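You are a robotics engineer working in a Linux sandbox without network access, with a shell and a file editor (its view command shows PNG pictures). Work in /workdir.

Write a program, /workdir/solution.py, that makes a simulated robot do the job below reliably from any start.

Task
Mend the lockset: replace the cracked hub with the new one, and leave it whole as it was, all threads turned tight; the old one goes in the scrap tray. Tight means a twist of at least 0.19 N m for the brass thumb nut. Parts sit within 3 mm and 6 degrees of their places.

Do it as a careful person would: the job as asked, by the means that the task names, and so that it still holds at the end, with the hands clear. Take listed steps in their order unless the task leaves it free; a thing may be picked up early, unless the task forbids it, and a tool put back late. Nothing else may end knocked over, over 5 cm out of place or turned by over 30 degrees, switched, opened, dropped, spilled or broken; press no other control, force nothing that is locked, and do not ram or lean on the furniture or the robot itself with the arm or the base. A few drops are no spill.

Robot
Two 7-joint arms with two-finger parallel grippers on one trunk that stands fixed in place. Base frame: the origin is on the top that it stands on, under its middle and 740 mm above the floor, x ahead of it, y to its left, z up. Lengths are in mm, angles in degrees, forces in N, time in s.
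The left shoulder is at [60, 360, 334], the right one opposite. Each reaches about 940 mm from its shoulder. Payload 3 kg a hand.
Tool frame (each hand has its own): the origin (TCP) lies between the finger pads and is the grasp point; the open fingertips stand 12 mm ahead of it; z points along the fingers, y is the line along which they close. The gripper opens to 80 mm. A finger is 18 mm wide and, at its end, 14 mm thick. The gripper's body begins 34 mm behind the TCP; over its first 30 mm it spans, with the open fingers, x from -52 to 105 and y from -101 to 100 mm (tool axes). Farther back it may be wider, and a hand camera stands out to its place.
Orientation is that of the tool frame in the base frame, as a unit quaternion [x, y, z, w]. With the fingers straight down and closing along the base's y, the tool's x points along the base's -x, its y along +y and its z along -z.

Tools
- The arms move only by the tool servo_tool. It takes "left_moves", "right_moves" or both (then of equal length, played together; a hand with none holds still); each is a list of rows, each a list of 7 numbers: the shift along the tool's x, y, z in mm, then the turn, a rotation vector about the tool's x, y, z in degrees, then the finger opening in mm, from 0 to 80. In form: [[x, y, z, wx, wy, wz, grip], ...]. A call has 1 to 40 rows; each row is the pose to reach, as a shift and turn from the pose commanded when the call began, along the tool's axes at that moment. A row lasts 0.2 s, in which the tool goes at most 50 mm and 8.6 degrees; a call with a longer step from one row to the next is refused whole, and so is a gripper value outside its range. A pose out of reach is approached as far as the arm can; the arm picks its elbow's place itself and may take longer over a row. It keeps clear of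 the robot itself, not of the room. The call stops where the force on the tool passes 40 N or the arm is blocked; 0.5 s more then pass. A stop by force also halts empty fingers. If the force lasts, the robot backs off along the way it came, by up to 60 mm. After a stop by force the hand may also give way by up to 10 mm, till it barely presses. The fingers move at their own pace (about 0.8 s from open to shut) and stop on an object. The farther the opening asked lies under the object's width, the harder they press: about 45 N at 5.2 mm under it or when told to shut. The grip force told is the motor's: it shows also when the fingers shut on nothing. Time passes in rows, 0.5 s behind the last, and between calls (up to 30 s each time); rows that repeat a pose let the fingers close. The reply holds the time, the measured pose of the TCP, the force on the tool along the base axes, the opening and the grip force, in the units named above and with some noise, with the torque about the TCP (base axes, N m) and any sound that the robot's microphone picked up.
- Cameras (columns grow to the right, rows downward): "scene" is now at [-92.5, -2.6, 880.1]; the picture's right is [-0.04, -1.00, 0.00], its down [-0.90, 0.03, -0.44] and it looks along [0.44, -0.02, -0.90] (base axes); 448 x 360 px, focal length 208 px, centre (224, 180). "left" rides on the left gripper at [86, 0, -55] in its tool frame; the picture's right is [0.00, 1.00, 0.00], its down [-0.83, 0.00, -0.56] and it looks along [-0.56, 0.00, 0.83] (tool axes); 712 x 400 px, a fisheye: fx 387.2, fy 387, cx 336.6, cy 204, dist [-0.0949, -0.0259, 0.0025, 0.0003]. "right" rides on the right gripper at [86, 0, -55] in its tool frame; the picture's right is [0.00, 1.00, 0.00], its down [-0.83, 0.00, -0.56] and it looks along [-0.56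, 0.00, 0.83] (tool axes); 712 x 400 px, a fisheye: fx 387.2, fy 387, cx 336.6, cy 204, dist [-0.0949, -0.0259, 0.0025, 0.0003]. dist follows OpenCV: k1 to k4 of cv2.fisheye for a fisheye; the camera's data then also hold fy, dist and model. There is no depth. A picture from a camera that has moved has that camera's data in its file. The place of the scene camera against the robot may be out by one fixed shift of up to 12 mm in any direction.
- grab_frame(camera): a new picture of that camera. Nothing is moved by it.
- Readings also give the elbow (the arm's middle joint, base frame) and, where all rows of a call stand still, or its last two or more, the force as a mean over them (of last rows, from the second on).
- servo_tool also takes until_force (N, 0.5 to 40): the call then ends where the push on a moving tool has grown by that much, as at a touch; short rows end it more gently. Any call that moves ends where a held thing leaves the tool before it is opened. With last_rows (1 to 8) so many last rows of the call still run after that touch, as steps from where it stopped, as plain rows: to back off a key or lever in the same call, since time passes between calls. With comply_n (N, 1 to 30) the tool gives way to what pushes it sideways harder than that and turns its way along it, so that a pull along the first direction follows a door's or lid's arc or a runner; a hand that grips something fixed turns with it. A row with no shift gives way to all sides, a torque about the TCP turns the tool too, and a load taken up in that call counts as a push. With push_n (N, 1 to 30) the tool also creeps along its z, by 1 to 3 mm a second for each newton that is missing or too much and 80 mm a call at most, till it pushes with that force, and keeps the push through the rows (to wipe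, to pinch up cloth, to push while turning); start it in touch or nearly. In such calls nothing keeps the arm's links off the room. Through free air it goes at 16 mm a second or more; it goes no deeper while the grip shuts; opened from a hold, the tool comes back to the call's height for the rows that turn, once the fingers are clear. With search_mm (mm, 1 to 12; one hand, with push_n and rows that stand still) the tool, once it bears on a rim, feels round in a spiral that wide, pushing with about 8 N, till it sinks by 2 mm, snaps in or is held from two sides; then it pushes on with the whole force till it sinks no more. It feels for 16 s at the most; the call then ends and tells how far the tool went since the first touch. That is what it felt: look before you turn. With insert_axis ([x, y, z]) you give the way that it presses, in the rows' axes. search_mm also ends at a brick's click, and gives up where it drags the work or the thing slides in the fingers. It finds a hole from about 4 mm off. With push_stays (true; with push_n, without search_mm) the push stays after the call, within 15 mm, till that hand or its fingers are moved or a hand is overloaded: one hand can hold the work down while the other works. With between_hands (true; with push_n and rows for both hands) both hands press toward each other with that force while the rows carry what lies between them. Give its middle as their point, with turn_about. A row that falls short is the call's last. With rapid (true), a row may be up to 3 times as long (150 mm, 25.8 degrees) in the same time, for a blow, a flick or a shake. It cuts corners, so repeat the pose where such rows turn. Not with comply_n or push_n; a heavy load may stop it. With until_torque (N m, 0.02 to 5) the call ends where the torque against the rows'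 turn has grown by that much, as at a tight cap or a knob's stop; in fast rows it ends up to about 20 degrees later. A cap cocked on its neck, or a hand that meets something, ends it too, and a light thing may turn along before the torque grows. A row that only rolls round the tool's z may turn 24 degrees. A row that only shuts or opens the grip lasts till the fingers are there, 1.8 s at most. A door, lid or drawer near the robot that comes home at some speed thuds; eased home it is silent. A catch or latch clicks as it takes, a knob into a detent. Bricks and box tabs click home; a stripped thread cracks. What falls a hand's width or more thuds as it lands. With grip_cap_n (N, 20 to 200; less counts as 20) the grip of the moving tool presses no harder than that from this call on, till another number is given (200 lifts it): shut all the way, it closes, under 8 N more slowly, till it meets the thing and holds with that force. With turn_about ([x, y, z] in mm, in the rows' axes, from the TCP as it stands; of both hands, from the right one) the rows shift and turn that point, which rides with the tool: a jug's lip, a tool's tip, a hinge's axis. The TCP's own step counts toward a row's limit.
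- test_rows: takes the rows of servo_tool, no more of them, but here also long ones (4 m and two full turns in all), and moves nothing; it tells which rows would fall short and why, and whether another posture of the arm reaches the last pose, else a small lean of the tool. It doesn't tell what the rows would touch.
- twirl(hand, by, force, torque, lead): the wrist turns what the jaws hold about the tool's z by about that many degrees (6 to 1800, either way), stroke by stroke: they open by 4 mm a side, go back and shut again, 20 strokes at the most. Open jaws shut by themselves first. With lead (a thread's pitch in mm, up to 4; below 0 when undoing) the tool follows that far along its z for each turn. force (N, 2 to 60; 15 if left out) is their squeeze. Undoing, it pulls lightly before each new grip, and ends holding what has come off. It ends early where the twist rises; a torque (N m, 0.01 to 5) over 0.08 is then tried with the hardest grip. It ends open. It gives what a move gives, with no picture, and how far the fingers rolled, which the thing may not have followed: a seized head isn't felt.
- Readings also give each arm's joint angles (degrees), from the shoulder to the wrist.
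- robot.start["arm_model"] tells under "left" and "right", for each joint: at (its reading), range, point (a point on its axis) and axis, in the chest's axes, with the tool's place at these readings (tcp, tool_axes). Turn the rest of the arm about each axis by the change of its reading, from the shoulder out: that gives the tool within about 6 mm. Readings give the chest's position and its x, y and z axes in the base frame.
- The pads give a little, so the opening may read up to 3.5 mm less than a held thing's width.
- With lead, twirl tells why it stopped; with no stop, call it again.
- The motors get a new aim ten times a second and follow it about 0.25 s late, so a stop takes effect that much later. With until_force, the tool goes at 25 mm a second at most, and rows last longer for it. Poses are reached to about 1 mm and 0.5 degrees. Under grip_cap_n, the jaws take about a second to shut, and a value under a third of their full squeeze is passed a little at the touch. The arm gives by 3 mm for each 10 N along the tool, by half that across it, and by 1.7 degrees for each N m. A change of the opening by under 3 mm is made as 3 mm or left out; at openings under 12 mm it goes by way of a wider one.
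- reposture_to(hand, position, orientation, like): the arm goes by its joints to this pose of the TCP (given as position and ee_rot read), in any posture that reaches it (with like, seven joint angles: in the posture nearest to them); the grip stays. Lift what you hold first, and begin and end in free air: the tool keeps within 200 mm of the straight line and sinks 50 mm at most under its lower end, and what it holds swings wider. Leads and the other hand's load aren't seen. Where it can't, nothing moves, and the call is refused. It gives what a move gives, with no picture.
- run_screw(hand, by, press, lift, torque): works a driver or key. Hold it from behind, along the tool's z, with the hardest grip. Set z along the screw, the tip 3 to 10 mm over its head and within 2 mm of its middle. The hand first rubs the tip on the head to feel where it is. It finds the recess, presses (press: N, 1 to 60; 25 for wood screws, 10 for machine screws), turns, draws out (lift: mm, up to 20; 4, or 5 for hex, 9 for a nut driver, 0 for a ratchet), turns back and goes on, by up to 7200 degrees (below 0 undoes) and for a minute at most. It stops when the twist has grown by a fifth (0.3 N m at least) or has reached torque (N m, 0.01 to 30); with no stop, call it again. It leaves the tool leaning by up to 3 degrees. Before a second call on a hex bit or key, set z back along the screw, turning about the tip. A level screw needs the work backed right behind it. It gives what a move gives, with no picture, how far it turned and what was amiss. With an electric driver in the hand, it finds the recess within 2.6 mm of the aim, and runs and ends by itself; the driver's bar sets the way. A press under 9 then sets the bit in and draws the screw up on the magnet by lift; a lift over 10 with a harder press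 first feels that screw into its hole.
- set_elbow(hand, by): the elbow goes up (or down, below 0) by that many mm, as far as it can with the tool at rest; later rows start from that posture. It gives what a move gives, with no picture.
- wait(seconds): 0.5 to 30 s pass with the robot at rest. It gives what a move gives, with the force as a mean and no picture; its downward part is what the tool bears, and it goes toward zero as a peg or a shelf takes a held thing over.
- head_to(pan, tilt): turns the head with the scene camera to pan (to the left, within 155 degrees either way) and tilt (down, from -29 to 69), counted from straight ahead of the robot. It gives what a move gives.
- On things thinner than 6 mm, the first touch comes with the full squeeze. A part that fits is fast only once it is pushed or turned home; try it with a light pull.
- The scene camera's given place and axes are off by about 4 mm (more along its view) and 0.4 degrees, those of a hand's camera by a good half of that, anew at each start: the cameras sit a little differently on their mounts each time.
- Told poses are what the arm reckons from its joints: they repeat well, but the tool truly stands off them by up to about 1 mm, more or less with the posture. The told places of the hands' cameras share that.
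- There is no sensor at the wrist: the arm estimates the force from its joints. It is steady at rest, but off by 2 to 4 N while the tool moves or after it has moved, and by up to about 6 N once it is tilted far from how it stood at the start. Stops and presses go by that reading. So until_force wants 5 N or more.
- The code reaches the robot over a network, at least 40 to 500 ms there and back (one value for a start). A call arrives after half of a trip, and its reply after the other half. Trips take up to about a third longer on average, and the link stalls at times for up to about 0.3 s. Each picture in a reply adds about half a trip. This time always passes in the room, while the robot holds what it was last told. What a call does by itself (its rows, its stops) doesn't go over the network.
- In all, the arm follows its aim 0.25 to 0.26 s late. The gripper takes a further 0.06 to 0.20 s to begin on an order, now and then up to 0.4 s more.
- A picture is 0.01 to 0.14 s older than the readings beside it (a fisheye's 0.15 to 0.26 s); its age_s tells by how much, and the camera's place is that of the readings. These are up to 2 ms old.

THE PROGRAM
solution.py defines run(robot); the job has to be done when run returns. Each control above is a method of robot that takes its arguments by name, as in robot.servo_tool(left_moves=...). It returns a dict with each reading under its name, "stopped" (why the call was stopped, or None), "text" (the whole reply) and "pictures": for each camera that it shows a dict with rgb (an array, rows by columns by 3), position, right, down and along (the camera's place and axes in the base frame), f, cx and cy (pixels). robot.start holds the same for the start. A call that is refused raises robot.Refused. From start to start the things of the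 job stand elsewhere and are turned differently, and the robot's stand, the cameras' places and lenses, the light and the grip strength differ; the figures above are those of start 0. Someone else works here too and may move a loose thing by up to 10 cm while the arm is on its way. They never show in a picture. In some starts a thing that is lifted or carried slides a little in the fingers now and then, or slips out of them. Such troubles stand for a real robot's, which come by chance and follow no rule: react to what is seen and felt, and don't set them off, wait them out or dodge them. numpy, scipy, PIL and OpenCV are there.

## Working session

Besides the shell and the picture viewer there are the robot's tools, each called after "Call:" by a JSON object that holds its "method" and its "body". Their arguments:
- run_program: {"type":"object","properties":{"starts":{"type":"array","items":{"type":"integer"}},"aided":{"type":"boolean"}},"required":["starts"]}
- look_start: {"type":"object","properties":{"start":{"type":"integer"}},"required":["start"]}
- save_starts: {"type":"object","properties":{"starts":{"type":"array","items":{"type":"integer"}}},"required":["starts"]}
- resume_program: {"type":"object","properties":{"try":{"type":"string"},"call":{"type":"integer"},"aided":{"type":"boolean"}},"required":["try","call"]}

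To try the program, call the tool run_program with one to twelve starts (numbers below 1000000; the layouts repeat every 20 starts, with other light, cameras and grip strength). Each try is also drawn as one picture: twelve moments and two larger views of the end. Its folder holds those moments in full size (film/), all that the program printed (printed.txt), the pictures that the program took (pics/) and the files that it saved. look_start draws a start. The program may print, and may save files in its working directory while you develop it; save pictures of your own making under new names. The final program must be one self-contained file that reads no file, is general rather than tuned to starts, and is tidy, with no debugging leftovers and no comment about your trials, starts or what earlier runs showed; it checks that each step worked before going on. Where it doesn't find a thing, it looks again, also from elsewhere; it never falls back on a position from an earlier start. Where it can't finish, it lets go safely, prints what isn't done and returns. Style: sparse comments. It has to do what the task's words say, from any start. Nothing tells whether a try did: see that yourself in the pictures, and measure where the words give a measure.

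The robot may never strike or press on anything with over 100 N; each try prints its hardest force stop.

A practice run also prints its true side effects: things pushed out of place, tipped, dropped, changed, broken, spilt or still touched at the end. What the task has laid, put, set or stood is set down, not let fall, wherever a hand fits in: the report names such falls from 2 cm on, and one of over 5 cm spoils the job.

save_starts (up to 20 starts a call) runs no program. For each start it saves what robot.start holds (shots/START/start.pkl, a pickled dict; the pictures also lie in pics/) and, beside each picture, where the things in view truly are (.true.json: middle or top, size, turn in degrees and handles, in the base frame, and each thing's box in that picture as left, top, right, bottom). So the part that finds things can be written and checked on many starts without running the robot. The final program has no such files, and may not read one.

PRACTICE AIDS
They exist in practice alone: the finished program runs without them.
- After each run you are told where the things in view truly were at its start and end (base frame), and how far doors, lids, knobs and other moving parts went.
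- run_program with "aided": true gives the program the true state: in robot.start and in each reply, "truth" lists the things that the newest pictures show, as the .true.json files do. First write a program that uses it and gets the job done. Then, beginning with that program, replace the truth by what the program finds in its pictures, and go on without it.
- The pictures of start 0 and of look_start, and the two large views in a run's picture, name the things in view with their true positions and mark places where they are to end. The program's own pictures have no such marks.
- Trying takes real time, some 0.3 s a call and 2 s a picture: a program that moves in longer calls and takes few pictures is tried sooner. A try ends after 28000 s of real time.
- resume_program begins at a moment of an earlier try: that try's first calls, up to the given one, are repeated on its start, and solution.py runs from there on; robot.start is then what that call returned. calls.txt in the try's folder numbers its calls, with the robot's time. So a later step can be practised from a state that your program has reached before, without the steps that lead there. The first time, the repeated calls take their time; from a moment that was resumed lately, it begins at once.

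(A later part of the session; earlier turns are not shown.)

```bash
cd /workdir; cat src/c_hand.py; cat src/b_parts.py; cat src/x_drop.py src/x_cfg.py src/z_dev.py
```

```text
FLIP = np.array([-1.0, 1.0, -1.0])  # between the tool's axes and a pose's, whose z points up


def patch(xs, ys, z, step=6):
    return block(*(np.linspace(a, b, int((b - a) / step) + 2) for a, b in (xs, ys)), (z,))


# What faces the work: of a finger, and of the gripper's body, the two boxes on it, and the wrist.
FINGER = np.vstack([patch((-9, 9), (0, 14), -12, 4), patch((-9, 9), (14, 20), 7), patch((-9, 9), (20, 28), 17),
                    block((-9, 9), (0, 7, 14), (-6, 0, 8, 16, 24))])
PALM = np.vstack([*(patch((-x, x), (-102, 102), z) for x, z in ((19, 33), (32, 60))),
                  patch((26, 54), (-20, 20), 37), patch((-106, -78), (-17, 17), 47), patch((-117, 55), (-18, 18), 65),
                  *(turned([(r, z)]) for r, z in ((50, 95), (65, 120), (90, 150), (120, 170), (145, 205)))])


class Hand:
    def __init__(self, robot, bench, side, home, height):
        model = robot.start['arm_model'][side]
        self.robot, self.bench, self.side, self.home, self.height = robot, bench, side, home, height
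        self.shoulder, self.limits = model['point'][0][:2], model['range'][6]
        self.rest = pose(self.shoulder[0] + 420, self.shoulder[1] * 1.4, 335, home / 3)
        self.sense = -np.sign(np.dot(model['axis'][6], model['tool_axes'][2]))
        self.mount, self.calibrated, self.twisted, self.opening = np.zeros(6), False, False, 80.0
        self.load = self.hold = self.span = None
        self.read(robot.start)

    def read(self, reply):
        axes = Rotation.from_quat(reply[self.side + '_ee_rot']).as_matrix() * FLIP
        self.pose = pose_of(reply[self.side + '_position'], axes)
        joints = reply[self.side + '_joint angles']
        self.wrist = joints[6]
        self.twisted |= tilt(self.pose) > 12 or abs(joints[2]) > 90
        self.width = reply[self.side + '_gripper_width']
        if self.load and self.width < self.span - 4:
            part, self.load = self.load, None
            part.pose, part.place = compose(self.pose, self.hold), 'astray'
            raise Failed(f'the {part.name} slipped out of the fingers')
        return reply['stopped']

    def moves(self, rows):
        return {self.side + '_moves': [[float(v) for v in (*row, self.opening)] for row in rows]}

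    def play(self, rows, **options):
        return self.read(self.robot.servo_tool(**self.moves(rows), **options))

    def look(self):
        return View(self.robot.grab_frame(camera=self.side)['pictures'][self.side], self.mount)

    def grip(self, opening):
        self.opening = opening
        self.play([np.zeros(6)])

    def take(self, part, hold):
        self.load, self.hold, self.span, part.place = part, hold, self.width, 'hand'

    def release(self, place):
        part, self.load = self.load, None
        part.pose, part.place = compose(self.pose, self.hold), place
        self.let_go(part.gap)

    def let_go(self, gap=0):
        self.grip(min(max(gap, self.width + 9), 80))
        self.rise(self.floor([self.pose]))

    def reaches(self, point, margin=0):
        return 290 + margin < apart(point, self.shoulder) < 745 - margin

    def within_reach(self, p, margin=0):
        distance = apart(p, self.shoulder)
        return p + pose(*(p[:2] - self.shoulder) * (np.clip(distance, 300 + margin, 740 - margin) / distance - 1))

    def shape(self, opening):
        """Points on the hand's underside, in its own frame."""
        finger = FINGER + [0, opening / 2, 0]
        return np.vstack([finger, finger * [1, -1, 1], PALM])

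    def can_lean(self, p):
        wrist = carried(np.array([0, 0, 220]), p)
        return tilt(p) < 58 and self.reaches(wrist, -0.6 * tilt(p)) and wrist[0] > 170

    def floor(self, poses):
        """The least height at which the hand and its load pass over the work at these poses."""
        more = carried(self.load.solid.cloud, self.hold) if self.load else self.shape(self.opening)
        points, relief = np.vstack([self.shape(self.width), more]), self.bench.relief()
        return max(self.height, *(p[2] - relief.clearance(carried(points, p)) + 11 for p in poses))

    def step_to(self, goal):
        """The way to a pose, by the turn that the wrist has room for."""
        step = goal - self.pose
        swing = wrap(bearing(*self.shoulder, goal) - bearing(*self.shoulder, self.pose))
        turns = wrap(step[3]) + np.array([0, -360, 360])
        step[3] = turns[np.argmin(np.abs(self.wrist + self.sense * (turns - swing) - np.mean(self.limits)))]
        return step

    def row(self, p):
        way = compose(inverse(self.pose), p)
        return np.r_[way[:3] * FLIP, Rotation.from_matrix(axes_of(way)).as_rotvec(degrees=True) * FLIP]

    def straightened(self, poses):
        """The way through these poses as the hand goes it, which is upright over any distance."""
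        if max(map(tilt, poses)) < 10 or apart(poses[0], poses[-1]) < 40:
            return poses[1:]
        return [self.within_reach(upright(p)) for p in poses] + poses[-1:]

    def can_go(self, goal):
        step = self.step_to(np.r_[goal[:2], self.floor([goal]), goal[3:]])
        rows = [self.row(p) for p in self.straightened([self.pose + step * k / 8 for k in range(9)]) + [goal]]
        return 'every row is in reach' in self.robot.test_rows(**self.moves(rows))['text']

    def move(self, goal, rest=0):
        """Go straight to a pose. Rows count from the measured pose, so a repeat corrects what is left."""
        step = self.step_to(goal)
        turn = np.linalg.norm(step[3:]) + 0.4 * tilt(step)
        if turn + tilt(step) > 170:
            self.move(self.pose + step / 2)
            return self.move(goal, rest)
        n = int(max(np.linalg.norm(step[:3]) / (25 if self.load else 45), turn / 8)) + 1
        stopped = self.play([self.row(self.pose + step * min(k / n, 1)) for k in range(1, n + rest + 1)])
        miss = self.row(goal)
        if stopped or np.linalg.norm(miss[:3]) > 6 or np.linalg.norm(miss[3:]) > 3:
            raise Short(f'the {self.side} hand fell short of its goal')

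    def down(self):
        return -axes_of(self.pose)[2] * FLIP

    def glide(self, z, force, creep=0):
        """Go slowly up or down to a height, slower still over the last mm, and tell whether a touch ended it."""
        way = self.pose[2] - z
        creep = np.clip(creep, 0, max(way, 0))
        n = min(int(abs(way - creep) / 5) + 1, 30)
        depths = np.r_[np.linspace(0, way - creep, n + 1)[1:], np.linspace(way - creep, way, int(creep / 1.7) + 1)[1:]]
        return bool(self.play([np.r_[self.down() * depth, 0, 0, 0] for depth in depths], until_force=force))

    def rise(self, z):
        if self.pose[2] < z - 3:
            n = int((z - self.pose[2]) / 25) + 1
            if self.play([self.row(self.pose + pose(z=(z - self.pose[2]) * k / n)) for k in range(1, n + 1)]):
                raise Failed(f'the {self.side} hand is caught')

    def cross(self, goal, rest):
        step = self.step_to(goal)
        floor = self.floor([self.pose + step * k / 24 for k in range(25)])
        end = np.r_[goal[:2], max(goal[2], self.floor([goal])), goal[3:]]
        self.rise(floor)
        if end[2] < floor - 3:
            self.move(np.r_[goal[:2], floor, goal[3:]])
        self.move(end, rest)

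    def travel(self, goal, rest=0):
        """Go to a pose, or as near above it as clears the work."""
        for p in self.straightened([self.pose, goal]):
            self.cross(p, rest)

    def approach(self, goal, rest=0):
        """Take the empty hand as near to a pose as it gets, if need be by way of the arm's natural posture."""
        try:
            self.travel(goal, rest)
        except Short:
            self.unwind()
            with suppress(Short):
                self.travel(goal, rest)

    def settle(self, goal):
        """Come down to just above a pose, lined up with it as closely as the arm allows."""
        if self.pose[2] > goal[2] + 12:
            self.move(goal + pose(z=7))
        for above in (5, 4, 3):
            self.move(goal + pose(z=above))
            if apart(self.pose, goal) < 0.3:
                break

    def push(self, **options):
        self.play([np.zeros(6)] * 6, push_n=12, insert_axis=self.down().tolist(), **options)

    def room(self, direction):
        """How far the hand can still turn anticlockwise (1) or clockwise (-1)."""
        return abs(self.limits[int(direction * self.sense > 0)] - self.wrist) - 14

    def roll(self, by, opening, lead=0.0, **options):
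        n = int(abs(by) / 23.5) + 1
        first = int(opening == self.opening)
        self.opening = opening
        return self.play([np.array([0, 0, -lead / 360, 0, 0, -1]) * by * k / n for k in range(first, n + 1)], **options)

    def twirl(self, **options):
        return self.read(self.robot.twirl(hand=self.side, force=30, **options)) or ''

    def unload(self):
        if self.load:
            self.glide(0, 9)
            self.release('astray')

    def park(self):
        self.approach(self.rest)

    def unwind(self):
        """Park the empty hand with the arm in its natural posture."""
        for margin in (130, 220):
            with suppress(Short):
                if self.pose[2] < 280:
                    self.cross(self.within_reach(upright(self.pose, 300), margin), 0)
        turn = Rotation.from_matrix(axes_of(self.rest) * FLIP).as_quat()
        self.read(self.robot.reposture_to(hand=self.side, position=self.rest[:3].tolist(), orientation=turn.tolist(),
                                          like=[0, 0, 0, 110, 0, 70, -45]))
        self.twisted = False


# The parts, each in its own frame with z = 0 at its foot; the lock's frame has z = 0 on the table.

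BOARD_TOP = 12.0
PITCH, THREAD = 0.8, 5.0
STUDS = (36.0, -61.0), (-36.0, 61.0)
PIVOT = -19.0, 15.6
SPINDLE = 0.0, -32.0
KNOB_HEAD = (12, 53.5), (25, 59.1), (26.8, 61.4), (26.8, 72), (25, 75.3), (11.9, 81.1)

KNOB = Solid(turned(KNOB_HEAD), turned([(9.2, 39), (9.2, 53.5)]), turned([(13.3, 32), (13.3, 35.5), (9.2, 39)]),
             block((-4, 4), (-4, 4), (0, 32)))
ROSE = Solid(turned([(23, 0), (23, 9.6), (12, 12.9)]), bore=10.5)
NUT = Solid(turned([(12.1, 4), (12.1, 14)]), turned([(7.5, 0), (7.5, 4)]), bore=2.7)
COVER = Solid(block(range(-50, 51, 10), range(-75, 76, 10), (0, 3)), block((-16, 16), (8, 26), (3, 17.5)))
LEVER = Solid(block((-6.7, 6.7), (-58, -6), (0.5, 12)), turned([(7, 0), (7, 12.5)]))
STAND = Solid(turned([(23.8, 0), (23.8, 36)]))
TRAY = Solid(block((-55, 55), (-45, 45), (-4, 0)), *walls(55, 45, 6, 18))
HUB = Solid(turned([(9.4, 0), (9.4, 38)]), block((-24, 24), (-4.5, 4.5), (3, 9.3)))

# The lock's case with its works, and the cleats, the board and the leaflet round it.
WORKS = (((-22.2, 4.1), (44, 85), 34), ((22.3, 43), (52.4, 92), 33), ((-5.8, 7.7), (5.4, 44), 19),
         ((27.7, 35.3), (-41.4, 14), 27), ((26, 39), (14, 52), 32), ((13, 28), (-30, -25), 27))
PINS = ((PIVOT, 6, 26), (PIVOT, 3, 38), ((-29, -15), 2, 33),
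        *((stud, r, top) for stud in STUDS for r, top in ((6, 40), (2.5, 55))))
CASE = Solid(block((-50, 50), (-75, 75), (0, 16)), *walls(50, 75, 3, 40),
             *(block(xs, ys, (16, top)) for xs, ys, top in WORKS),
             *(turned([(r, 16), (r, top)]) + [*at, 0] for at, r, top in PINS),
             *(block(xs, (-40, 40), (0, 20)) for xs in ((-65, -50), (50, 65))), block((-30, 30), (-90, -75), (0, 20)),
             block((-170, 170), (-400, 400), (0, BOARD_TOP)),
             np.array([(x, y, z) for x, z in ((182, 0), (182, 8), (339, 267), (378, 0)) for y in (-295, 250)], float))


def knob_outline(eye):
    return contour(0, 0, KNOB_HEAD, eye, 70, 1)


def held_knob_outline(eye):
    sides = [line((x, y, a), (x, y, b), 16) for x, y, a, b in ((-4, 4, 18, 0), (-4, -4, 0, 18))]
    return np.vstack([contour(0, 0, KNOB_HEAD, eye, 24, 1, 180, 65), arc(0, 0, 32, 13.4, 20, 0, 180, 70),
                      *sides, path([(-4, 4), (-4, -4)], 0, 12)])


def stand_outline(eye):
    return np.vstack([arc(0, 0, 36, 23.8, 60), arc(0, 0, 36, 9.4, 24), flanks(0, 0, 23.8, 2, 35, eye, 10),
                      arc(0, 0, 0, 23.8, 20, 0, bearing(0, 0, eye), 60)])


def rose_outline(eye):
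    return np.vstack([arc(0, 0, 12.9, 10.5, 36), contour(0, 0, [(23, 0), (23, 9.6), (12, 12.9)], eye, 70)])


def nut_top(eye):
    return np.vstack([arc(0, 0, 14, 12.1, 48), arc(0, 0, 14, 2.7, 16, -1)])


def nut_outline(eye):
    return np.vstack([nut_top(eye), arc(0, 0, 4, 12.1, 20, 0, bearing(0, 0, eye), 70)])


def keyhole(z):
    return np.vstack([arc(7, 17, z, 4, 16, -1, 0, 140), path([(3, 18.4), (-10.9, 20.1)], z, 10, -1),
                      path([(-10.9, 20.1), (-10.9, 13.9)], z, 4, -1), path([(-10.9, 13.9), (3, 15.6)], z, 10, -1)])


def cover_outline(eye):
    holes = [arc(x, y, z, r, n, 0, bearing(x, y, eye) + side, 45) for z, side in ((3, 0), (0, 180))
             for (x, y), r, n in ((STUDS[0], 3.4, 4), (STUDS[1], 3.4, 4), (SPINDLE, 10.7, 10))]
    return np.vstack([slab(50, 75, 0, 3, eye, 26, -0.5), keyhole(17.5), *holes])


def lever_outline(eye):
    return np.vstack([path([(-6.7, -7), (-6.7, -58)], 11.5, 20), path([(-6.7, -58), (6.7, -58)], 11.5, 10),
                      path([(6.7, -58), (6.7, -7)], 11.5, 20), arc(0, 0, 12.8, 7, 20, 0, 90, 115),
                      arc(0, 0, 12.8, 3.2, 16, -1)])


def lever_way_up(p, views, last):
    """Upside down the lever differs only in the shading of the countersink under its eye; on its side, not at all."""
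    up, down = sorted((p, compose(p, pose(z=12.5) + leaning(180))), key=tilt)
    if tilt(up) > 35:
        return min((up, down), key=lambda q: tilt(compose(inverse(last), q)))
    shifts = block(*[np.arange(-1.5, 1.6, 0.25)] * 2, (0,))[:, None]
    rings = [carried(arc(0, 0, 12.5, r, 24)[:, :3] + shifts, up) for r in (4.2, 5.6)]
    inner, outer = (np.vstack([view.colours(view.pixels(ring)).mean(2) + 1 for view in views]) for ring in rings)
    return up if ((inner / outer - 1) ** 2).mean(1).min() < 0.09 ** 2 else down


def hub_top(eye):
    return np.vstack([contour(0, 0, [(9.4, 28), (9.4, 37), (8.4, 38)], eye, 24, 0, 0, 85),
                      slab(4.25, 4.25, 38, 38, eye, 8, -1)])


def hub_outline(eye):
    arm = path([(11, -4.5), (24, -4.5), (24, 4.5), (11, 4.5)], 9.3, 7)
    return np.vstack([hub_top(eye), flanks(0, 0, 9.4, 14, 35, eye, 8), arm, placed(arm, pose(yaw=180))])


def stud_outline(eye):
    return np.vstack([contour(0, 0, [(2.5, 0), (2.5, 11), (1.5, 12)], eye, 12, 0, 0, 80),
                      flanks(0, 0, 2.5, 1, 11, eye, 8)])


def covered_lock_outline(eye):
    return np.vstack([slab(50, 75, 43, 43, eye, 36), keyhole(57.5)])


def closed_lock_outline(eye):
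    return np.vstack([covered_lock_outline(eye), *(seen_from(nut_top, pose(x, y, 43), eye) for x, y in STUDS)])


def whole_lock_outline(eye):
    return np.vstack([slab(50, 75, 12, 43, eye, 20, -1), closed_lock_outline(eye)[::2],
                      seen_from(knob_outline, pose(*SPINDLE, 23.5), eye)[::2]])


def open_lock_outline(eye):
    studs = [seen_from(stud_outline, pose(x, y, 43), eye) for x, y in STUDS]
    bars = [path([(left, min(far, 70)), (left, near), (right, near), (right, min(far, 70))], top, 12, 1)
            for (left, right), (near, far), top in WORKS[:4]]
    return np.vstack([slab(50, 75, 40, 40, eye, 20), slab(46.2, 71.3, 40, 40, eye, 20), *bars, *studs])


def tray_in(view, guess, span):
    """The pose of the red tray, if all of it is in view."""
    cell = 3.0
    half = int(span / cell)
    image, seen = view.plan(guess, 28, half, cell)
    r, g, b = image.transpose(2, 0, 1) + 5
    red = cv2.morphologyEx(((r > 1.8 * g) & (g < 1.45 * b) & seen).astype(np.uint8), cv2.MORPH_CLOSE, np.ones((5, 5)))
    for blob in sorted(cv2.findContours(red, cv2.RETR_EXTERNAL, cv2.CHAIN_APPROX_NONE)[0], key=cv2.contourArea)[::-1]:
        (j, i), sides, angle = cv2.minAreaRect(blob)
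        if 75 < min(sides) * cell < 120 and 95 < max(sides) * cell < 140:
            x, y = guess[:2] + (np.array([i, j]) - half) * cell
            return pose(x, y, BOARD_TOP + 4, 90 * (sides[0] > sides[1]) - angle)
    return None



RNG = None
DROPPED = {}
_travel = Hand.travel
def _dropping(hand, goal, rest=0):
    global RNG
    if RNG is None: RNG = np.random.default_rng(int(np.asarray(hand.robot.start['pictures']['scene']['rgb']).sum()) + SALT)
    part = hand.load
    if part is not None and tilt(hand.hold) < 10 and tilt(hand.pose) < 10 and apart(goal, hand.pose) > 30:
        key = (id(part), 'fit' if apart(goal, hand.bench.lock.pose) < 80 else 'strip')
        if key not in DROPPED:
            DROPPED[key] = RNG.random() < CHANCE.get((part.name, key[1]), 0)
            if DROPPED[key]:
                there = hand.pose + hand.step_to(goal) * np.clip(RNG.uniform(-0.15, 1.15), 0, 1)
                lean = RNG.uniform(-1, 1) * LEAN.get(part.name, 0)
                there = compose(upright(there, 0), leaning(lean))
                _travel(hand, there)
                print('!!! DROPPING', part.name, hand.pose, lean)
                hand.load = None
                hand.grip(min(hand.width + 14, 80))
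                hand.load = part
                hand.grip(0)
    _travel(hand, goal, rest)
Hand.travel = _dropping
SALT = 3
CHANCE = {(n, p): 0.17 for n in ('knob', 'rose', 'nut', 'cover', 'lever', 'cracked hub', 'new hub') for p in ('strip', 'fit')}
LEAN = {'nut': 40, 'rose': 20, 'lever': 20, 'cracked hub': 15, 'new hub': 15, 'cover': 8, 'knob': 8}


import pickle, time
np.set_printoptions(precision=2, suppress=True, linewidth=200)
import builtins
LOG = open('log.txt', 'w', buffering=1)
def print(*a):
    builtins.print(*a, file=LOG)
    if str(a[0]).startswith(('Trying', 'Stopped', 'The lock', 'While', '!!!')): builtins.print(*[str(x)[:110] for x in a[:2]])
def note(*a):
    print('  *', *[round(float(x), 2) if isinstance(x, (float, np.floating)) else x for x in a])
NAMES = ('hub', 'nut', 'lever', 'cover', 'rose', 'knob', 'scrap')
class Logged:
    def __init__(s, robot, calls=0):
        s.robot, s.start, s.Refused, s.calls = robot, robot.start, robot.Refused, calls
    def __getattr__(s, name):
        def call(**kw):
            r = getattr(s.robot, name)(**kw); s.calls += 1
            if name == 'grab_frame':
                print(f'[{s.calls}] PIC', kw['camera'], '; '.join(f"{t['name'].split()[-1]} {[int(v) for v in t['centre']]} {t['yaw']:.0f} {t.get('tilt')}" for t in r.get('truth', []) if 'centre' in t and any(n in t['name'] for n in NAMES)))
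                return r
            if name == 'test_rows':
                print(f'[{s.calls}] TEST', r['text'][:140].replace('\n', ' '))
                return r
            side = kw.get('hand') or ('left' if 'left_moves' in kw else 'right')
            rows = kw.get(side + '_moves')
            p = pose_of(r[side + '_position'], Rotation.from_quat(r[side + '_ee_rot']).as_matrix() * FLIP)
            extra = {k: v for k, v in kw.items() if not k.endswith('moves') and k not in ('hand', 'insert_axis')}
            sounds = {k: v for k, v in r.items() if 'sound' in k and v} or [l for l in r['text'].split('\n') if 'sound' in l or 'heard' in l]
            print(f"[{s.calls}] {r['time_s']:.0f}s {side[0]} {name[:5]}", len(rows) if rows else '', extra or '', p.round(1), 'j', [round(v) for v in r[side + '_joint angles']], 'F', r[side + '_force'], 'w', r[side + '_gripper_width'], r[side + '_grip_force'], (r['stopped'] or '')[:150].replace('the commanded pose', '|').split('|')[0], sounds or '')
            return r
        return call
def everything(job):
    b = job.bench
    return (b.lock, b.stand, b.tray, *b.parts, job.left, job.right)
def state(job):
    keep = lambda o: {k: v for k, v in vars(o).items() if k in ('pose', 'place', 'spot', 'mount', 'opening', 'calibrated')}
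    return dict(things=[keep(o) for o in everything(job)], active=job.active and job.active.side, calls=job.robot.calls)
def restore(job, s):
    for o, d in zip(everything(job), s['things']):
        if isinstance(o, Hand): d = {k: v for k, v in d.items() if k != 'pose'}
        vars(o).update(d)
    job.robot.calls, job.active = s['calls'], s['active'] and getattr(job, s['active'])
_carry = Job.carry_out
def _logged(job, step, *parts):
    job.k = getattr(job, 'k', -1) + 1
    if job.k < FIRST or job.k > LAST: return
    print('=== STEP', job.k, step.__name__, [p.name for p in parts], 'after call', job.robot.calls)
    pickle.dump(state(job), open(f'state{job.k}.pkl', 'wb'))
    _carry(job, step, *parts)
Job.carry_out = _logged
_inspect = Lookout.inspect
def _kept(job, part, guess, last):
    pickle.dump(dict(state(job), part=job.bench.parts.index(part), guess=guess), open(f'inspect{job.robot.calls}.pkl', 'wb'))
    t = time.process_time(); ok = _inspect(job, part, guess, last); note('inspect took', time.process_time() - t)
    return ok
Lookout.inspect = _kept
_seek = Lookout.seek
def _capped(job, part):
    job.seeks = getattr(job, 'seeks', []) + [job.k]
    if job.seeks.count(job.k) > SEEKS: raise Lost('DEV CAP')
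    return _seek(job, part)
Lookout.seek = _capped
SEEKS = 7
_init = Job.__init__
def _restored(job, robot):
    _init(job, robot)
    global FIRST, LAST
    if STATES:
        FIRST, LAST, s = min(((a, b, pickle.loads(s)) for a, b, s in STATES), key=lambda x: sum(
            np.linalg.norm(t['pose'][:3] - h.pose[:3]) for t, h in zip(x[2]['things'][-2:], (job.left, job.right))))
        restore(job, s)
Job.__init__ = _restored
_run = run
def run(robot):
    _run(Logged(robot))
FIRST, LAST, STATES = 0, 99, None
```

```bash
cd /workdir; cat src/a_vision.py; cat dev/lg.sh dev/seg.sh dev/f1.py dev/off.py dev/r1.py dev/s3.py
```

```text
"""Mend a rim lock: strip it, scrap the cracked hub, fit the new one and build the lock up again."""
from contextlib import suppress
from functools import lru_cache, partial
from itertools import islice, product

import cv2
import numpy as np
from scipy.optimize import least_squares
from scipy.spatial import ConvexHull
from scipy.spatial.transform import Rotation


class Failed(Exception):
    pass


class Lost(Failed):
    pass


class Short(Failed):
    pass


# A pose is x, y, z, the yaw, and the lean about x and y (mm, degrees).

def pose(x=0.0, y=0.0, z=0.0, yaw=0.0):
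    return np.array([x, y, z, yaw, 0.0, 0.0])


def wrap(angle, period=360.0):
    return (angle + period / 2) % period - period / 2


def spin(x, y, z):
    return cv2.Rodrigues(np.radians([x, y, z]))[0]


def axes_of(p):
    return spin(p[4], p[5], 0.0) @ spin(0.0, 0.0, p[3])


def pose_of(point, axes):
    up = axes[:, 2] + [1e-9, 0, 0]
    sine = np.hypot(up[0], up[1])
    lean = np.array([-up[1], up[0]]) / sine * np.degrees(np.arctan2(sine, up[2]))
    flat = spin(*lean, 0.0).T @ axes
    return np.r_[point, np.degrees(np.arctan2(flat[1, 0], flat[0, 0])), lean]


def compose(a, b):
    return pose_of(a[:3] + axes_of(a) @ b[:3], axes_of(a) @ axes_of(b))


def inverse(p):
    return pose_of(-axes_of(p).T @ p[:3], axes_of(p).T)


def upright(p, z=None):
    return pose(p[0], p[1], p[2] if z is None else z, p[3])


def leaning(angle):
    return np.array([0, 0, 0, 0, 0, angle], float)


def rolled(angle):
    return np.array([0, 0, 0, 0, angle, 0], float)


def tilt(p):
    return np.hypot(p[4], p[5])


def carried(points, p):
    return points @ axes_of(p).T + p[:3]


def apart(a, b):
    return np.hypot(a[0] - b[0], a[1] - b[1])


# An outline is rows of point, anticlockwise tangent and polarity (1 lighter inside, -1 darker, less if unsure).

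def placed(shape, p):
    axes = axes_of(p)
    return np.c_[shape[:, :3] @ axes.T + p[:3], shape[:, 3:6] @ axes.T, shape[:, 6]]


def seen_from(outline, p, eye):
    return placed(outline((eye - p[:3]) @ axes_of(p)), p)


def line(a, b, n, sign=0):
    a, b = np.array(a, float), np.array(b, float)
    t = (np.arange(n)[:, None] + 1) / (n + 1)
    return np.c_[a + t * (b - a), np.tile((b - a) / np.linalg.norm(b - a), (n, 1)), np.full(n, sign)]


def path(corners, z, n, sign=0):
    return np.vstack([line((*a, z), (*b, z), n, sign) for a, b in zip(corners, corners[1:])])


def arc(x, y, z, r, n, sign=0, middle=0.0, half=180.0):
    a = np.radians(middle + half * ((2 * np.arange(n) + 1) / n - 1))
    cos, sin = np.cos(a), np.sin(a)
    return np.c_[x + r * cos, y + r * sin, np.full(n, z), -sin, cos, np.zeros(n), np.full(n, sign)]


def bearing(x, y, eye):
    return np.degrees(np.arctan2(eye[1] - y, eye[0] - x))


def flanks(x, y, r, z0, z1, eye, n):
    a = np.radians(bearing(x, y, eye))
    b = np.arccos(min(r / apart((x, y), eye), 1.0))
    left, right = [(x + r * np.cos(t), y + r * np.sin(t)) for t in (a + b, a - b)]
    return np.vstack([line((*left, z0), (*left, z1), n), line((*right, z1), (*right, z0), n)])


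def slab(x, y, z0, z1, eye, n, sign=0):
    """Silhouette of a box with half sides x and y: the lower edge of the sides in view, else the upper."""
    corners = [(-x, -y), (x, -y), (x, y), (-x, y), (-x, -y)]
    facing = [eye[1] < -y, eye[0] > x, eye[1] > y, eye[0] < -x]
    return np.vstack([path(corners[k:k + 2], z0 if facing[k] else z1, n, sign) for k in range(4)])


def contour(x, y, profile, eye, n, sign=0, middle=0.0, half=180.0):
    """Silhouette of a convex turned body given as (radius, z) pairs; angles count from its far side."""
    r, z = np.array(profile, float).T
    eye = eye - [x, y, 0]
    sight = np.array([0, 0, z.mean()]) - eye
    distance = np.linalg.norm(sight)
    sight /= distance
    side = np.cross([0, 0, 1], sight)
    side /= np.linalg.norm(side)
    a = np.radians(middle + half * ((2 * np.arange(n) + 1) / n - 1))[:, None]
    normal = np.cos(a) * np.cross(sight, side) + np.sin(a) * side
    for _ in range(4):
        flat = np.hypot(normal[:, 0], normal[:, 1])[:, None]
        k = np.argmax(flat * r + normal[:, 2:] * z, axis=1)
        points = np.c_[normal[:, :2] / flat * r[k, None], z[k]]
        normal = normal - sight * (normal * (points - eye)).sum(1)[:, None] / distance
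    tangent = np.cross(normal, points - eye)
    return np.c_[points + [x, y, 0], tangent / np.linalg.norm(tangent, axis=1, keepdims=True), np.full(n, sign)]


def turned(profile):
    return np.vstack([arc(0, 0, z, r, 24)[:, :3] for r, z in profile])


def block(xs, ys, zs):
    return np.array([(x, y, z) for x in xs for y in ys for z in zs], float)


def walls(x, y, thick, top):
    return [body for s in (1, -1) for body in (block((s * x, s * (x - thick)), (-y, y), (0, top)),
                                               block((-x, x), (s * y, s * (y - thick)), (0, top)))]


class Solid:
    """Something made of convex bodies, each given by its corners; bore is the radius of a hole along z."""

    def __init__(self, *bodies, bore=0):
        self.points, self.bore = np.vstack(bodies), bore
        self.hulls = [ConvexHull(body) for body in bodies]
        self.middle = (self.points.min(0) + self.points.max(0)) / 2
        self.cloud = np.vstack([body + (body.mean(0) - body) * [k / 6, k / 6, 0] for body in bodies for k in range(6)])

    def outline(self, eye):
        distance = np.linalg.norm(eye - self.middle)
        return self.edges(tuple(np.round((eye - self.middle) / distance * 12)), round(distance / 80))

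    @lru_cache(maxsize=None)
    def edges(self, direction, distance):
        """The silhouette and the sharp edges in view from any side."""
        eye = self.middle + np.array(direction) / 12 * 80 * max(distance, 1)
        edges = [arc(0, 0, z, self.bore, int(2.5 * self.bore)) for z in (0, 2 * self.middle[2])]
        for hull in self.hulls:
            normals, beside = hull.equations[:, :3], hull.neighbors
            front = hull.equations @ np.r_[eye, 1] > 0
            sharp = ((normals[:, None] * normals[beside]).sum(2) < 0.6) & (beside > np.arange(len(beside))[:, None])
            for face, k in np.argwhere(front[:, None] & (~front[beside] | sharp)):
                a, b = hull.points[np.delete(hull.simplices[face], k)]
                edges.append(line(a, b, int(np.linalg.norm(b - a) / 2.5) + 1))
        shape = np.vstack(edges)
        return shape[~self.hides(shape[:, :3], eye, 0.1)]

    def hides(self, points, eye, margin):
        hidden = np.zeros(len(points), bool)
        for hull in self.hulls:
            outside = points @ hull.equations[:, :3].T + hull.equations[:, 3] + margin
            rate = (eye - points) @ hull.equations[:, :3].T + 1e-9
            crossing = -outside / rate
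            hidden |= np.where(rate < 0, crossing, 0).max(1) <= np.where(rate > 0, crossing, 1).min(1)
        return hidden


class View:
    """A picture with its camera; the mount corrects the camera's told pose (mm, degrees, its own axes)."""

    def __init__(self, picture, mount=np.zeros(6)):
        self.picture = picture
        self.image = cv2.GaussianBlur(np.asarray(picture['rgb'], np.float32), (0, 0), 0.6)
        self.brightness = np.median(self.image[::8, 120:-120:8])
        self.remount(mount)

    def remount(self, mount):
        told = np.array([self.picture[k] for k in ('right', 'down', 'along')], float)
        self.eye = np.array(self.picture['position'], float) + mount[:3] @ told
        self.axes = spin(*mount[3:]) @ told

    def seen_in(self, frame):
        self.eye, self.axes = carried(self.eye, inverse(frame)), self.axes @ axes_of(frame)
        return self

    def pixels(self, points):
        c, q = self.picture, (points - self.eye) @ self.axes.T
        if 'dist' in c:
            r = np.hypot(q[..., 0], q[..., 1]) + 1e-9
            t = np.minimum(np.arctan2(r, q[..., 2]), 1.3)
            scale = t * np.polyval([*c['dist'][::-1], 1.0], t * t) / r
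        else:
            scale = 1 / np.maximum(q[..., 2], 1.0)
        return q[..., :2] * scale[..., None] * [c['f'], c.get('fy', c['f'])] + [c['cx'], c['cy']]

    def sees(self, uv):
        c, (h, w) = self.picture, self.image.shape[:2]
        inside = (uv[..., 0] > 3) & (uv[..., 0] < w - 4) & (uv[..., 1] > 3) & (uv[..., 1] < h - 4)
        if 'dist' in c:
            inside &= np.hypot(uv[..., 0] - c['cx'], uv[..., 1] - c['cy']) < 0.84 * c['f']
        return inside

    def colours(self, uv):
        uv = uv.astype(np.float32)
        return cv2.remap(self.image, uv[..., 0], uv[..., 1], cv2.INTER_LINEAR, borderMode=cv2.BORDER_REPLICATE)

    def plan(self, centre, z, half, cell):
        """The picture laid on the level z, in cells along x and y round the centre, and where it is in view."""
        steps = np.arange(-half, half + 1) * cell
        x, y = np.meshgrid(centre[0] + steps, centre[1] + steps, indexing='ij')
        uv = self.pixels(np.stack([x, y, np.full_like(x, z)], -1))
        return self.colours(uv), self.sees(uv)

    def edges(self, shape, reach):
        """The nearest strong edge across each outline point: its pixel, normal and strength."""
        uv = self.pixels(shape[:, :3])
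        along = self.pixels(shape[:, :3] + 0.3 * shape[:, 3:6]) - uv
        along /= np.linalg.norm(along, axis=1, keepdims=True) + 1e-9
        normal = along[:, ::-1] * [-1, 1]
        steps = np.arange(-reach - 1.5, reach + 1.6, 0.5)
        across = uv[:, None] + steps[:, None] * normal[:, None]
        profile = sum(self.colours(across + k * along[:, None]) for k in (-1, 0, 1)) / 3
        change = (profile[:, 2:] - profile[:, :-2]) / np.sqrt(profile.mean(2)[:, 1:-1, None] + 25) * 10
        strength = np.linalg.norm(change, axis=2) / np.sqrt(3)
        strength *= np.where(shape[:, 6:7] * change.sum(2) > 0, 0.1, 1.0)
        inner = strength[:, 1:-1]
        peak = (inner >= strength[:, :-2]) & (inner >= strength[:, 2:])
        best = np.argmax(peak * np.sqrt(inner) * np.exp(-0.5 * (steps[2:-2] / reach) ** 2), axis=1)
        rows = np.arange(len(uv))
        a, b, c = (strength[rows, best + k] for k in range(3))
        offset = steps[best + 2] + 0.5 * np.clip((a - c) / (2 * (a - 2 * b + c) - 1e-9), -1, 1)
        return uv + offset[:, None] * normal, normal, b * peak[rows, best] * self.sees(uv)


NEAR, FAR = (6, 4, 3, 2, 2), (10, 7, 4, 3, 2)
LOOSE = 4, 4, 4, 6, 4, 4


def solve(views, model, start, slack, reaches=NEAR):
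    """Fit model(parameters, view) to the edges; slack is how far each parameter is trusted (0: fixed).
    Returns the parameters and the share of the outline that lies on an edge, all directions counting alike."""
    start, slack = np.array(start, float), np.array(slack, float)
    free, x = np.flatnonzero(slack), start.copy()
    prior = 1 / slack[free] ** 2
    for reach in reaches:
        found = [view.edges(model(x, view), reach) for view in views]
        weight = np.concatenate([np.clip((strength - 1.5) / 6, 0, 1) for _, _, strength in found])

        def misfit(p):
            return np.concatenate([((view.pixels(model(p, view)[:, :3]) - uv) * normal).sum(1)
                                   for view, (uv, normal, _) in zip(views, found)])

        error = misfit(x)
        slope = np.stack([(misfit(x + 0.01 * np.eye(len(x))[k]) - error) / 0.01 for k in free], 1)
        step = np.zeros(len(free))
        for spread in reach * np.array([1, 0.6, 0.4, 0.3, 0.3]):
            w = weight / (1 + ((error + slope @ step) / spread) ** 2) ** 2
            step = -np.linalg.solve(slope.T @ (slope * w[:, None]) + np.diag(prior),
                                    slope.T @ (w * error) + prior * (x - start)[free])
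        x[free] += step
    seen = np.concatenate([view.sees(uv) for view, (uv, _, _) in zip(views, found)])
    normals = np.vstack([normal for _, normal, _ in found])
    hit = (np.abs(misfit(x)) < 1.0) & (weight > 0.2)
    expected = (normals.T * np.where(seen, 1.0, 0.3)) @ normals + 1e-6 * np.eye(2)
    return x, np.trace(np.linalg.solve(expected, normals[hit].T @ normals[hit])) / 2


def refine(views, outline, start, slack, reaches=NEAR):
    shapes = {view: outline((view.eye - start[:3]) @ axes_of(start)) for view in views}
    return solve(views, lambda p, view: placed(shapes[view], p), start, slack, reaches)


def ranked(fits):
    return sorted(fits, key=lambda fit: -fit[1])


def edge_field(view, centre, z, half, cell):
    image, seen = view.plan(centre, z, half, cell)
    image = 20 * np.sqrt(cv2.GaussianBlur(image, (0, 0), 0.6) + 25)
    image += 1.5 * (image - image.mean(2, keepdims=True))
    gx, gy = (cv2.Sobel(image, cv2.CV_32F, *order) / 8 for order in ((0, 1), (1, 0)))
    xx, yy, xy = (gx * gx).mean(2), (gy * gy).mean(2), (gx * gy).mean(2)
    power = xx + yy + 16
    field = [(xx - yy) / power, 2 * xy / power, gx.mean(2) / np.sqrt(power), gy.mean(2) / np.sqrt(power)]
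    return np.array([cv2.GaussianBlur(f * seen, (0, 0), 0.8) for f in field], np.float32)


def candidates(view, outline, guess, span, turns, cell, count):
    """The poses within span of the guess at which the outline best matches the picture's edges."""
    n = int(span / cell)
    half = n + int((np.hypot(*seen_from(outline, guess, view.eye)[:, :2].T - guess[:2, None]).max() + 10) / cell)
    fields, scores = {}, np.zeros((len(turns), 2 * n + 1, 2 * n + 1), np.float32)
    for score, turn in zip(scores, turns):
        shape = seen_from(outline, guess + pose(yaw=turn), view.eye)[::2]
        level = 6.0 * np.round(shape[:, 2] / 6)
        a, b = ((view.eye + (p - view.eye) * ((level - view.eye[2]) / (p[:, 2] - view.eye[2]))[:, None])[:, :2]
                for p in (shape[:, :3], shape[:, :3] + 0.3 * shape[:, 3:6]))
        normals = ((b - a) / (np.linalg.norm(b - a, axis=1, keepdims=True) + 1e-9))[:, ::-1] * [1, -1]
        cells = np.clip(np.round((a - guess[:2]) / cell).astype(int) + half - n, 0, 2 * (half - n))
        for z, (i, j), (nx, ny), sign in zip(level, cells, normals.tolist(), shape[:, 6].tolist()):
            if z not in fields:
                fields[z] = edge_field(view, guess, z, half, cell)
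            f = fields[z][:, i:i + 2 * n + 1, j:j + 2 * n + 1]
            if abs(sign) == 1:
                score -= sign * (nx * f[2] + ny * f[3])
            else:
                score += (nx * nx - ny * ny) * f[0] + 2 * nx * ny * f[1]
        score /= len(shape)
    best = scores.max(0)
    peaks = np.argwhere(best >= cv2.dilate(best, np.ones((5, 5))))
    peaks = sorted(peaks, key=lambda p: -best[p[0], p[1]])[:count]
    return [guess + pose((i - n) * cell, (j - n) * cell, 0, turns[scores[:, i, j].argmax()]) for i, j in peaks]


def matches(view, outline, guess, span, turns=(0,), slack=(3, 3, 0, 0, 0, 0)):
    """Fitted poses near the guess with their shares, the best first."""
    size = np.ptp(seen_from(outline, guess, view.eye)[:, :2], axis=0).max()
    cell, count = (np.clip(size / 25, 1.2, 2), 8) if span > 20 else (1.0, 2)
    starts = candidates(view, outline, guess, span, turns, cell, count) + [guess]
    return ranked(refine([view], outline, p, slack, FAR if slack is LOOSE else NEAR) for p in starts)


#!/bin/bash
# lg.sh run : condensed log
grep -v "  lie \|servo\|PIC\|calib\|twirl\|TEST\|inspect took" /workdir/runs/$1/log.txt | cut -c1-${2:-150}
#!/bin/bash
# seg.sh run pattern nth before after word : log segment with the truth of one part only
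f=/workdir/runs/$1/log.txt; [ -f $f ] || f=/workdir/runs/$1/printed.txt; n=$(grep -n "$2" $f | sed -n "$3p" | cut -d: -f1)
sed -n "$((n-$4)),$((n+$5))p" $f | grep -v "  lie \|took\|TEST" | python3 -c "
import sys,re
last=None
for l in sys.stdin:
    l=l.rstrip()
    if ' PIC ' in l:
        t='; '.join(x for x in re.sub(r'.*PIC \w+ ','',l).split('; ') if '$6' in x)
        if t!=last: print(l.split(' PIC')[0],'PIC',t)
        last=t
    elif '${7:-}'=='' and ' servo ' in l and 'stopped' not in l: continue
    else: print(re.sub(r' +',' ',re.sub(r' j \[.*?\]','',l))[:150])
"
__name__='x'
exec(open('/workdir/dev/r1.py').read())
def files(run): return {int(f.split('/')[-1].split('_')[0]):f for f in glob.glob(R+run+'/pics/*.png') if '/000_' not in f}
def offline(run, lock, right, left=None):
    job=Job(Fake()); F=files(run); job.bench.shift(pose(*lock)); job.queue=[]; job.used=[]
    def look(hand, vp):
        f=F[job.queue.pop(0)]; v=View(load(f), getattr(job,f.split('_')[-1][:-4]).mount); job.used.append(v); return v
    job.look=look; job.use=lambda h:h
    job.queue=list(right); job.calibrate(job.right)
    if left: job.queue=list(left); job.calibrate(job.left)
    job.view=lambda n:(job.queue.insert(0,n),look(None,None))[1]
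    return job
def save_state(job, run, name, calls):
    keep = lambda o: {k: v for k, v in vars(o).items() if k in ('pose', 'place', 'spot', 'mount', 'opening', 'calibrated')}
    pickle.dump(dict(things=[keep(o) for o in everything(job)], active='right', calls=calls), open(R+run+'/'+name+'.pkl','wb'))
def handpose(f):
    c=json.load(open(f[:-4]+'.json')); A=np.array([c['right'],c['down'],c['along']]).T
    T=np.array([[0,1,0],[-0.829,0,-0.559],[-0.559,0,0.829]]).T
    Rt=A@np.linalg.inv(T); u,_,vt=np.linalg.svd(Rt); Rt=u@vt
    return pose_of(np.array(c['position'])-Rt@[86,0,-55], Rt*FLIP)
def auto(run):
    global note
    F=files(run); rs=sorted(k for k in F if 'right' in F[k])[:5]; ls=sorted(k for k in F if 'left' in F[k])[1:6]
    keep=note; note=lambda *a:None
    job=offline(run,handpose(F[rs[0]])[:2],rs,ls); note=keep
    return job,F
import sys, pickle, json, glob, time, re
from PIL import Image
src=''.join(open(f'/workdir/src/{f}.py').read() for f in 'a_vision b_parts c_bench c_hand d_look e_job'.split())
exec(open('/workdir/dev/d2.py').read())
exec(compile(src,'sol','exec'))
def note(*a): print('  *', *[round(float(x), 2) if isinstance(x, (float, np.floating)) else x for x in a])
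class Fake:
    class Refused(Exception): pass
    start = pickle.load(open('/workdir/shots/0/start.pkl','rb'))
def everything(job):
    b = job.bench
    return (b.lock, b.stand, b.tray, *b.parts, job.left, job.right)
def restored(f):
    job=Job(Fake()); s=pickle.load(open(f,'rb'))
    for o, d in zip(everything(job), s['things']): vars(o).update(d)
    job.active = s['active'] and getattr(job, s['active'])
    return job, s
exec(open('/workdir/dev/off.py').read())
import os
def logof(run): return R+run+('/log.txt' if os.path.exists(R+run+'/log.txt') else '/printed.txt')
def pics(run):
    calls=[int(m) for m in re.findall(r'^\[(\d+)\] PIC', open(logof(run)).read(), re.M)]
    files=[f for f in sorted(glob.glob(R+run+'/pics/*.png'), key=lambda f:int(f.split('/')[-1].split('_')[0])) if '/000_' not in f]
    return dict(zip(calls,files[-len(calls):] if len(files)==len(calls)+1 else files))
def truths(run):
    return {int(m[0]):m[1] for m in re.findall(r'^\[(\d+)\] PIC \w+ (.*)', open(logof(run)).read(), re.M)}
def raw(f,size=(475,267)):
    im=np.array(Image.open(f).convert('RGB'))[::-1,::-1]
    return cv2.resize((255*(im/255.)**0.75).astype(np.uint8),size,interpolation=cv2.INTER_AREA)
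exec(open('/workdir/dev/f1.py').read())
ims=[]
for a in sys.argv[1:]:
    run,lo,hi=a.split(':'); F=files(run)
    for k in sorted(F):
        if int(lo)<=k<=int(hi):
            im=np.ascontiguousarray(raw(F[k],(400,225))); h=handpose(F[k]) if 'scene' not in F[k] else np.zeros(4)
            cv2.putText(im,f'{k} {h[0]:.0f},{h[1]:.0f},{h[2]:.0f} {h[3]:.0f}',(4,16),0,0.5,(0,255,0),1); ims.append(im)
sheet(ims,4)
```

```bash
cd /workdir; bash dev/lg.sh 031_start46 | tail -70
```

```text
  * sighting cracked hub [550.81 165.89  12.    80.12  -0.     0.  ] 0.4
  * sighting cracked hub [ 330.14   -5.9    33.32 -177.45  -89.91   -4.01] 0.57
  * sighting cracked hub [ 425.98   95.43   81.57  -84.36   14.73 -149.27] 0.5
  * sighting cracked hub [401.22 114.82  28.66 100.63  -5.53  29.49] 0.49
  * sighting cracked hub [382.05 153.74  21.32   0.98  89.99   1.54] 0.48
  * sighting cracked hub [ 345.29   -4.53   53.32 -177.39  -89.91   -4.1 ] 0.47
  * sighting cracked hub [417.01  53.3   32.07 -89.32   0.71 -60.  ] 0.45
  * sighting cracked hub [418.31  52.03  48.66  90.8   -0.42  30.  ] 0.43
  * sighting cracked hub [409.19 156.12  44.    91.4   -0.     0.  ] 0.42
  * sighting cracked hub [ 366.43   -4.     53.32 -179.8   -90.     -0.32] 0.42
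  * sighting cracked hub [388.78 181.61  12.    74.94  -0.     0.  ] 0.41
  * sighting cracked hub [ 442.4    96.22   81.57  -87.44    6.71 -149.85] 0.41
  * sighting cracked hub [ 313.61   -5.91   33.32 -177.86  -89.94   -3.37] 0.41
  * sighting cracked hub [427.51  35.33  52.07 -84.71   5.53 -59.74] 0.41
  * sighting cracked hub [427.    71.81  52.07 -94.59  -4.81 -59.81] 0.41
  * sighting cracked hub [431.61  36.23  48.66  89.03   0.51  30.  ] 0.41
  * sighting cracked hub [388.92 147.76  33.32   2.31  89.93   3.62] 0.74
  * sighting cracked hub [398.96 118.32  53.32   2.23  89.93   3.51] 0.7
  * sighting cracked hub [410.06  77.2   82.16  -9.21 176.69 -28.65] 0.66
  * sighting cracked hub [429.48   2.85  53.32 -83.26  10.56 -89.38] 0.61
  * sighting cracked hub [346.19 110.33  51.07 127.41 -72.9   95.32] 0.6
  * sighting cracked hub [432.11  91.98  52.07 -99.13  -9.53 -59.24] 0.55
  * sighting cracked hub [423.13 118.67  32.07 -99.47  -9.87 -59.18] 0.53
  * sighting cracked hub [427.98  31.87  82.16  95.12 -15.98 178.29] 0.52
  * sighting cracked hub [433.8   45.81  52.07 -92.93  -3.07 -59.92] 0.52
  * sighting cracked hub [426.77  71.76  44.   -75.09  -0.     0.  ] 0.48
  * sighting cracked hub [377.87  90.46  33.32  -1.09  89.98  -1.71] 0.48
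  * sighting cracked hub [329.29 -18.74  51.07  97.38 -15.42 119.  ] 0.47
  * sighting cracked hub [422.18 145.13  33.32 -65.44  37.41 -81.86] 0.46
  * sighting cracked hub [ 437.95    0.85   81.57 -110.31  -52.06 -140.67] 0.43
  * sighting cracked hub [426.43  42.67  28.66 105.74  -8.14  28.88] 0.43
  * sighting cracked hub [481.56 -21.34  12.   149.21  -0.     0.  ] 0.43
  * sighting cracked hub [376.35 -73.16  21.32 168.44 -88.17  18.03] 0.42
  * sighting cracked hub [425.95  64.51  51.07  89.1    1.89 119.99] 0.42
  * sighting cracked hub [423.97  24.13  51.07  85.24   9.97 119.59] 0.42
  * sighting cracked hub [323.49 105.25  33.32 -90.08  -0.13 -90.  ] 0.41
  * sighting cracked hub [ 430.34   15.77   61.57 -103.56  -35.17 -145.82] 0.41
  * sighting cracked hub [332.95 101.36  51.07  92.65  -5.54 119.87] 0.41
  * sighting cracked hub [354.62  91.51  53.32  98.2  -12.83  89.08] 0.4
  * inspect cracked hub [379.33 142.58  34.75 169.08 -59.62  -0.48] 0.33
  * inspect cracked hub [387.07 124.23  45.12  90.56   1.22  88.87] 0.36
  * inspect cracked hub [ 421.12  100.99   45.29  -89.73    1.23 -121.84] 0.39
  * sighting cracked hub [ 363.7   153.84   44.   -168.07   -0.      0.  ] 0.59
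  * sighting cracked hub [425.3  120.02  24.   -67.81  -0.     0.  ] 0.52
  * sighting cracked hub [422.61  94.92  44.    84.41  -0.     0.  ] 0.5
  * sighting cracked hub [371.29 195.69  16.66 113.95 -12.18  27.42] 0.49
  * sighting cracked hub [430.83 134.08  48.66 106.73  -8.64  28.73] 0.49
  * sighting cracked hub [ 433.74  132.29   53.32 -102.82  -19.97  -87.76] 0.47
  * sighting cracked hub [418.89  48.71  33.32 -92.5   -3.93 -89.91] 0.47
  * sighting cracked hub [345.93 144.09  24.    11.77  -0.     0.  ] 0.45
  * sighting cracked hub [395.09 153.39  50.16  -0.25 179.    -0.77] 0.44
  * sighting cracked hub [ 424.96  152.28   82.16  -79.89   31.43 -176.22] 0.43
  * inspect cracked hub [387.32 141.47  34.15  -3.2   54.41   4.08] 0.32
  * inspect cracked hub [399.99  96.1   54.13 -69.63 -40.19 174.59] 0.27
  * inspect cracked hub [387.83 143.08  33.25 179.27 -62.83  -0.35] 0.37
  * inspect cracked hub [402.52 167.2   24.57 -93.14  -1.51 -94.84] 0.27
  * inspect cracked hub [376.23 162.16  22.94  14.75  33.65   3.74] 0.34
  * inspect cracked hub [387.12 141.88  43.04  13.26 106.03   1.22] 0.42
  * inspect cracked hub [351.69  -8.08  31.82   1.18   0.69   3.46] 0.27
  * inspect cracked hub [ 412.5  -239.4    20.68  -90.29   -0.36  -51.98] 0.21
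  * inspect cracked hub [408.12  80.13  71.71  52.87  59.91 162.78] 0.31
  * inspect cracked hub [394.88  -1.77  36.51  -2.22 108.86   1.05] 0.41
  * inspect cracked hub [352.4  133.94  30.63  -0.63  32.1    4.26] 0.34
  * inspect cracked hub [399.94 145.02  37.26   0.42 122.15   0.78] 0.32
  * inspect cracked hub [355.31 111.65  20.28  -4.13 -11.84  -2.79] 0.35
  * inspect cracked hub [386.77 137.41  43.98   1.56 125.17   4.9 ] 0.39
  * inspect cracked hub [550.45 162.38  19.82  90.01   0.05  60.52] 0.33
  * inspect cracked hub [436.76 370.08  19.31  92.2   -0.63  73.11] 0.32
Stopped: the cracked hub is not to be seen. Not done: scrap the cracked hub, fit the new hub, fit the lever, fit the cover, put a nut on, tighten it, 
[311] 1082s r repos  {'position': [480.0, -503.99999999999994, 335.0], 'orientation': [-0.2588190451025207, 0.9659258262890682, 0.0, 0.0], 'like': [0,
```

```bash
cd /workdir; bash dev/lg.sh 031_start48 | grep -n -A200 "DROPPING knob" | tail -90
```

```text
104:!!! DROPPING knob [434.   335.7  134.9    0.46  -0.25   5.39] 5.326951470888101
105-Trying again: the knob slipped out of the fingers.
106-  * sighting knob [421.81 337.4   15.68  90.27  -0.32  67.  ] 0.68
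107-  * inspect knob [422.99 337.56  14.95  90.91   0.02  69.05] 0.87
108-  * measure stand [474.32 470.78  12.     0.2   -0.     0.  ] [-0.94  2.19  0.    0.    0.    0.  ] 0.85
109-  * fetch left [480.18 337.53  43.71   0.32  -0.08  15.  ] 53 69
110-  * down [468.6  474.05  80.   -29.8  -26.86 -46.9 ] stand
111-  * touch [ 0.5  -0.35 -0.5  -0.43 -0.38 -0.1 ]
112-[410] 812s l repos  {'position': [480.0, 503.99999999999994, 335.0], 'orientation': [0.0, 1.0, 0.0, 0.0], 'like': [0, 0, 0, 110, 0, 70, -45]} [480.3 5
113-  * inspect knob [472.31 471.3   16.18  -4.79  -0.04   2.02] 0.89
114-  * measure hub [375.53 138.03  16.     1.67   0.     0.  ] [-0.09  1.57  0.    1.47  0.    0.  ] 0.96
115-  * measure knob [474.98 471.52  16.    -4.79   0.     0.  ] [2.67 0.22 0.   0.   0.   0.  ] 0.96
116-  * hold knob [0.49 1.56 0.   0.   0.   0.  ] 0.61 [ 0.41  1.56 -0.14  0.    0.    0.18] 0.68 5.31
117-  * insert knob [-0.02  0.25 28.2  -0.29 -0.23 -0.  ]
118-  * insert knob [ 0.28 -0.35 28.3  -0.29  0.   -0.11]
119-  * insert knob [ 0.78 -1.45 27.6  -0.86  0.11  0.  ]
120-  * measure knob [374.58 137.29  23.5    1.67   0.     0.  ] [-0.95 -0.74  0.    0.    0.    0.  ] 0.93
121-The lock is mended.
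```

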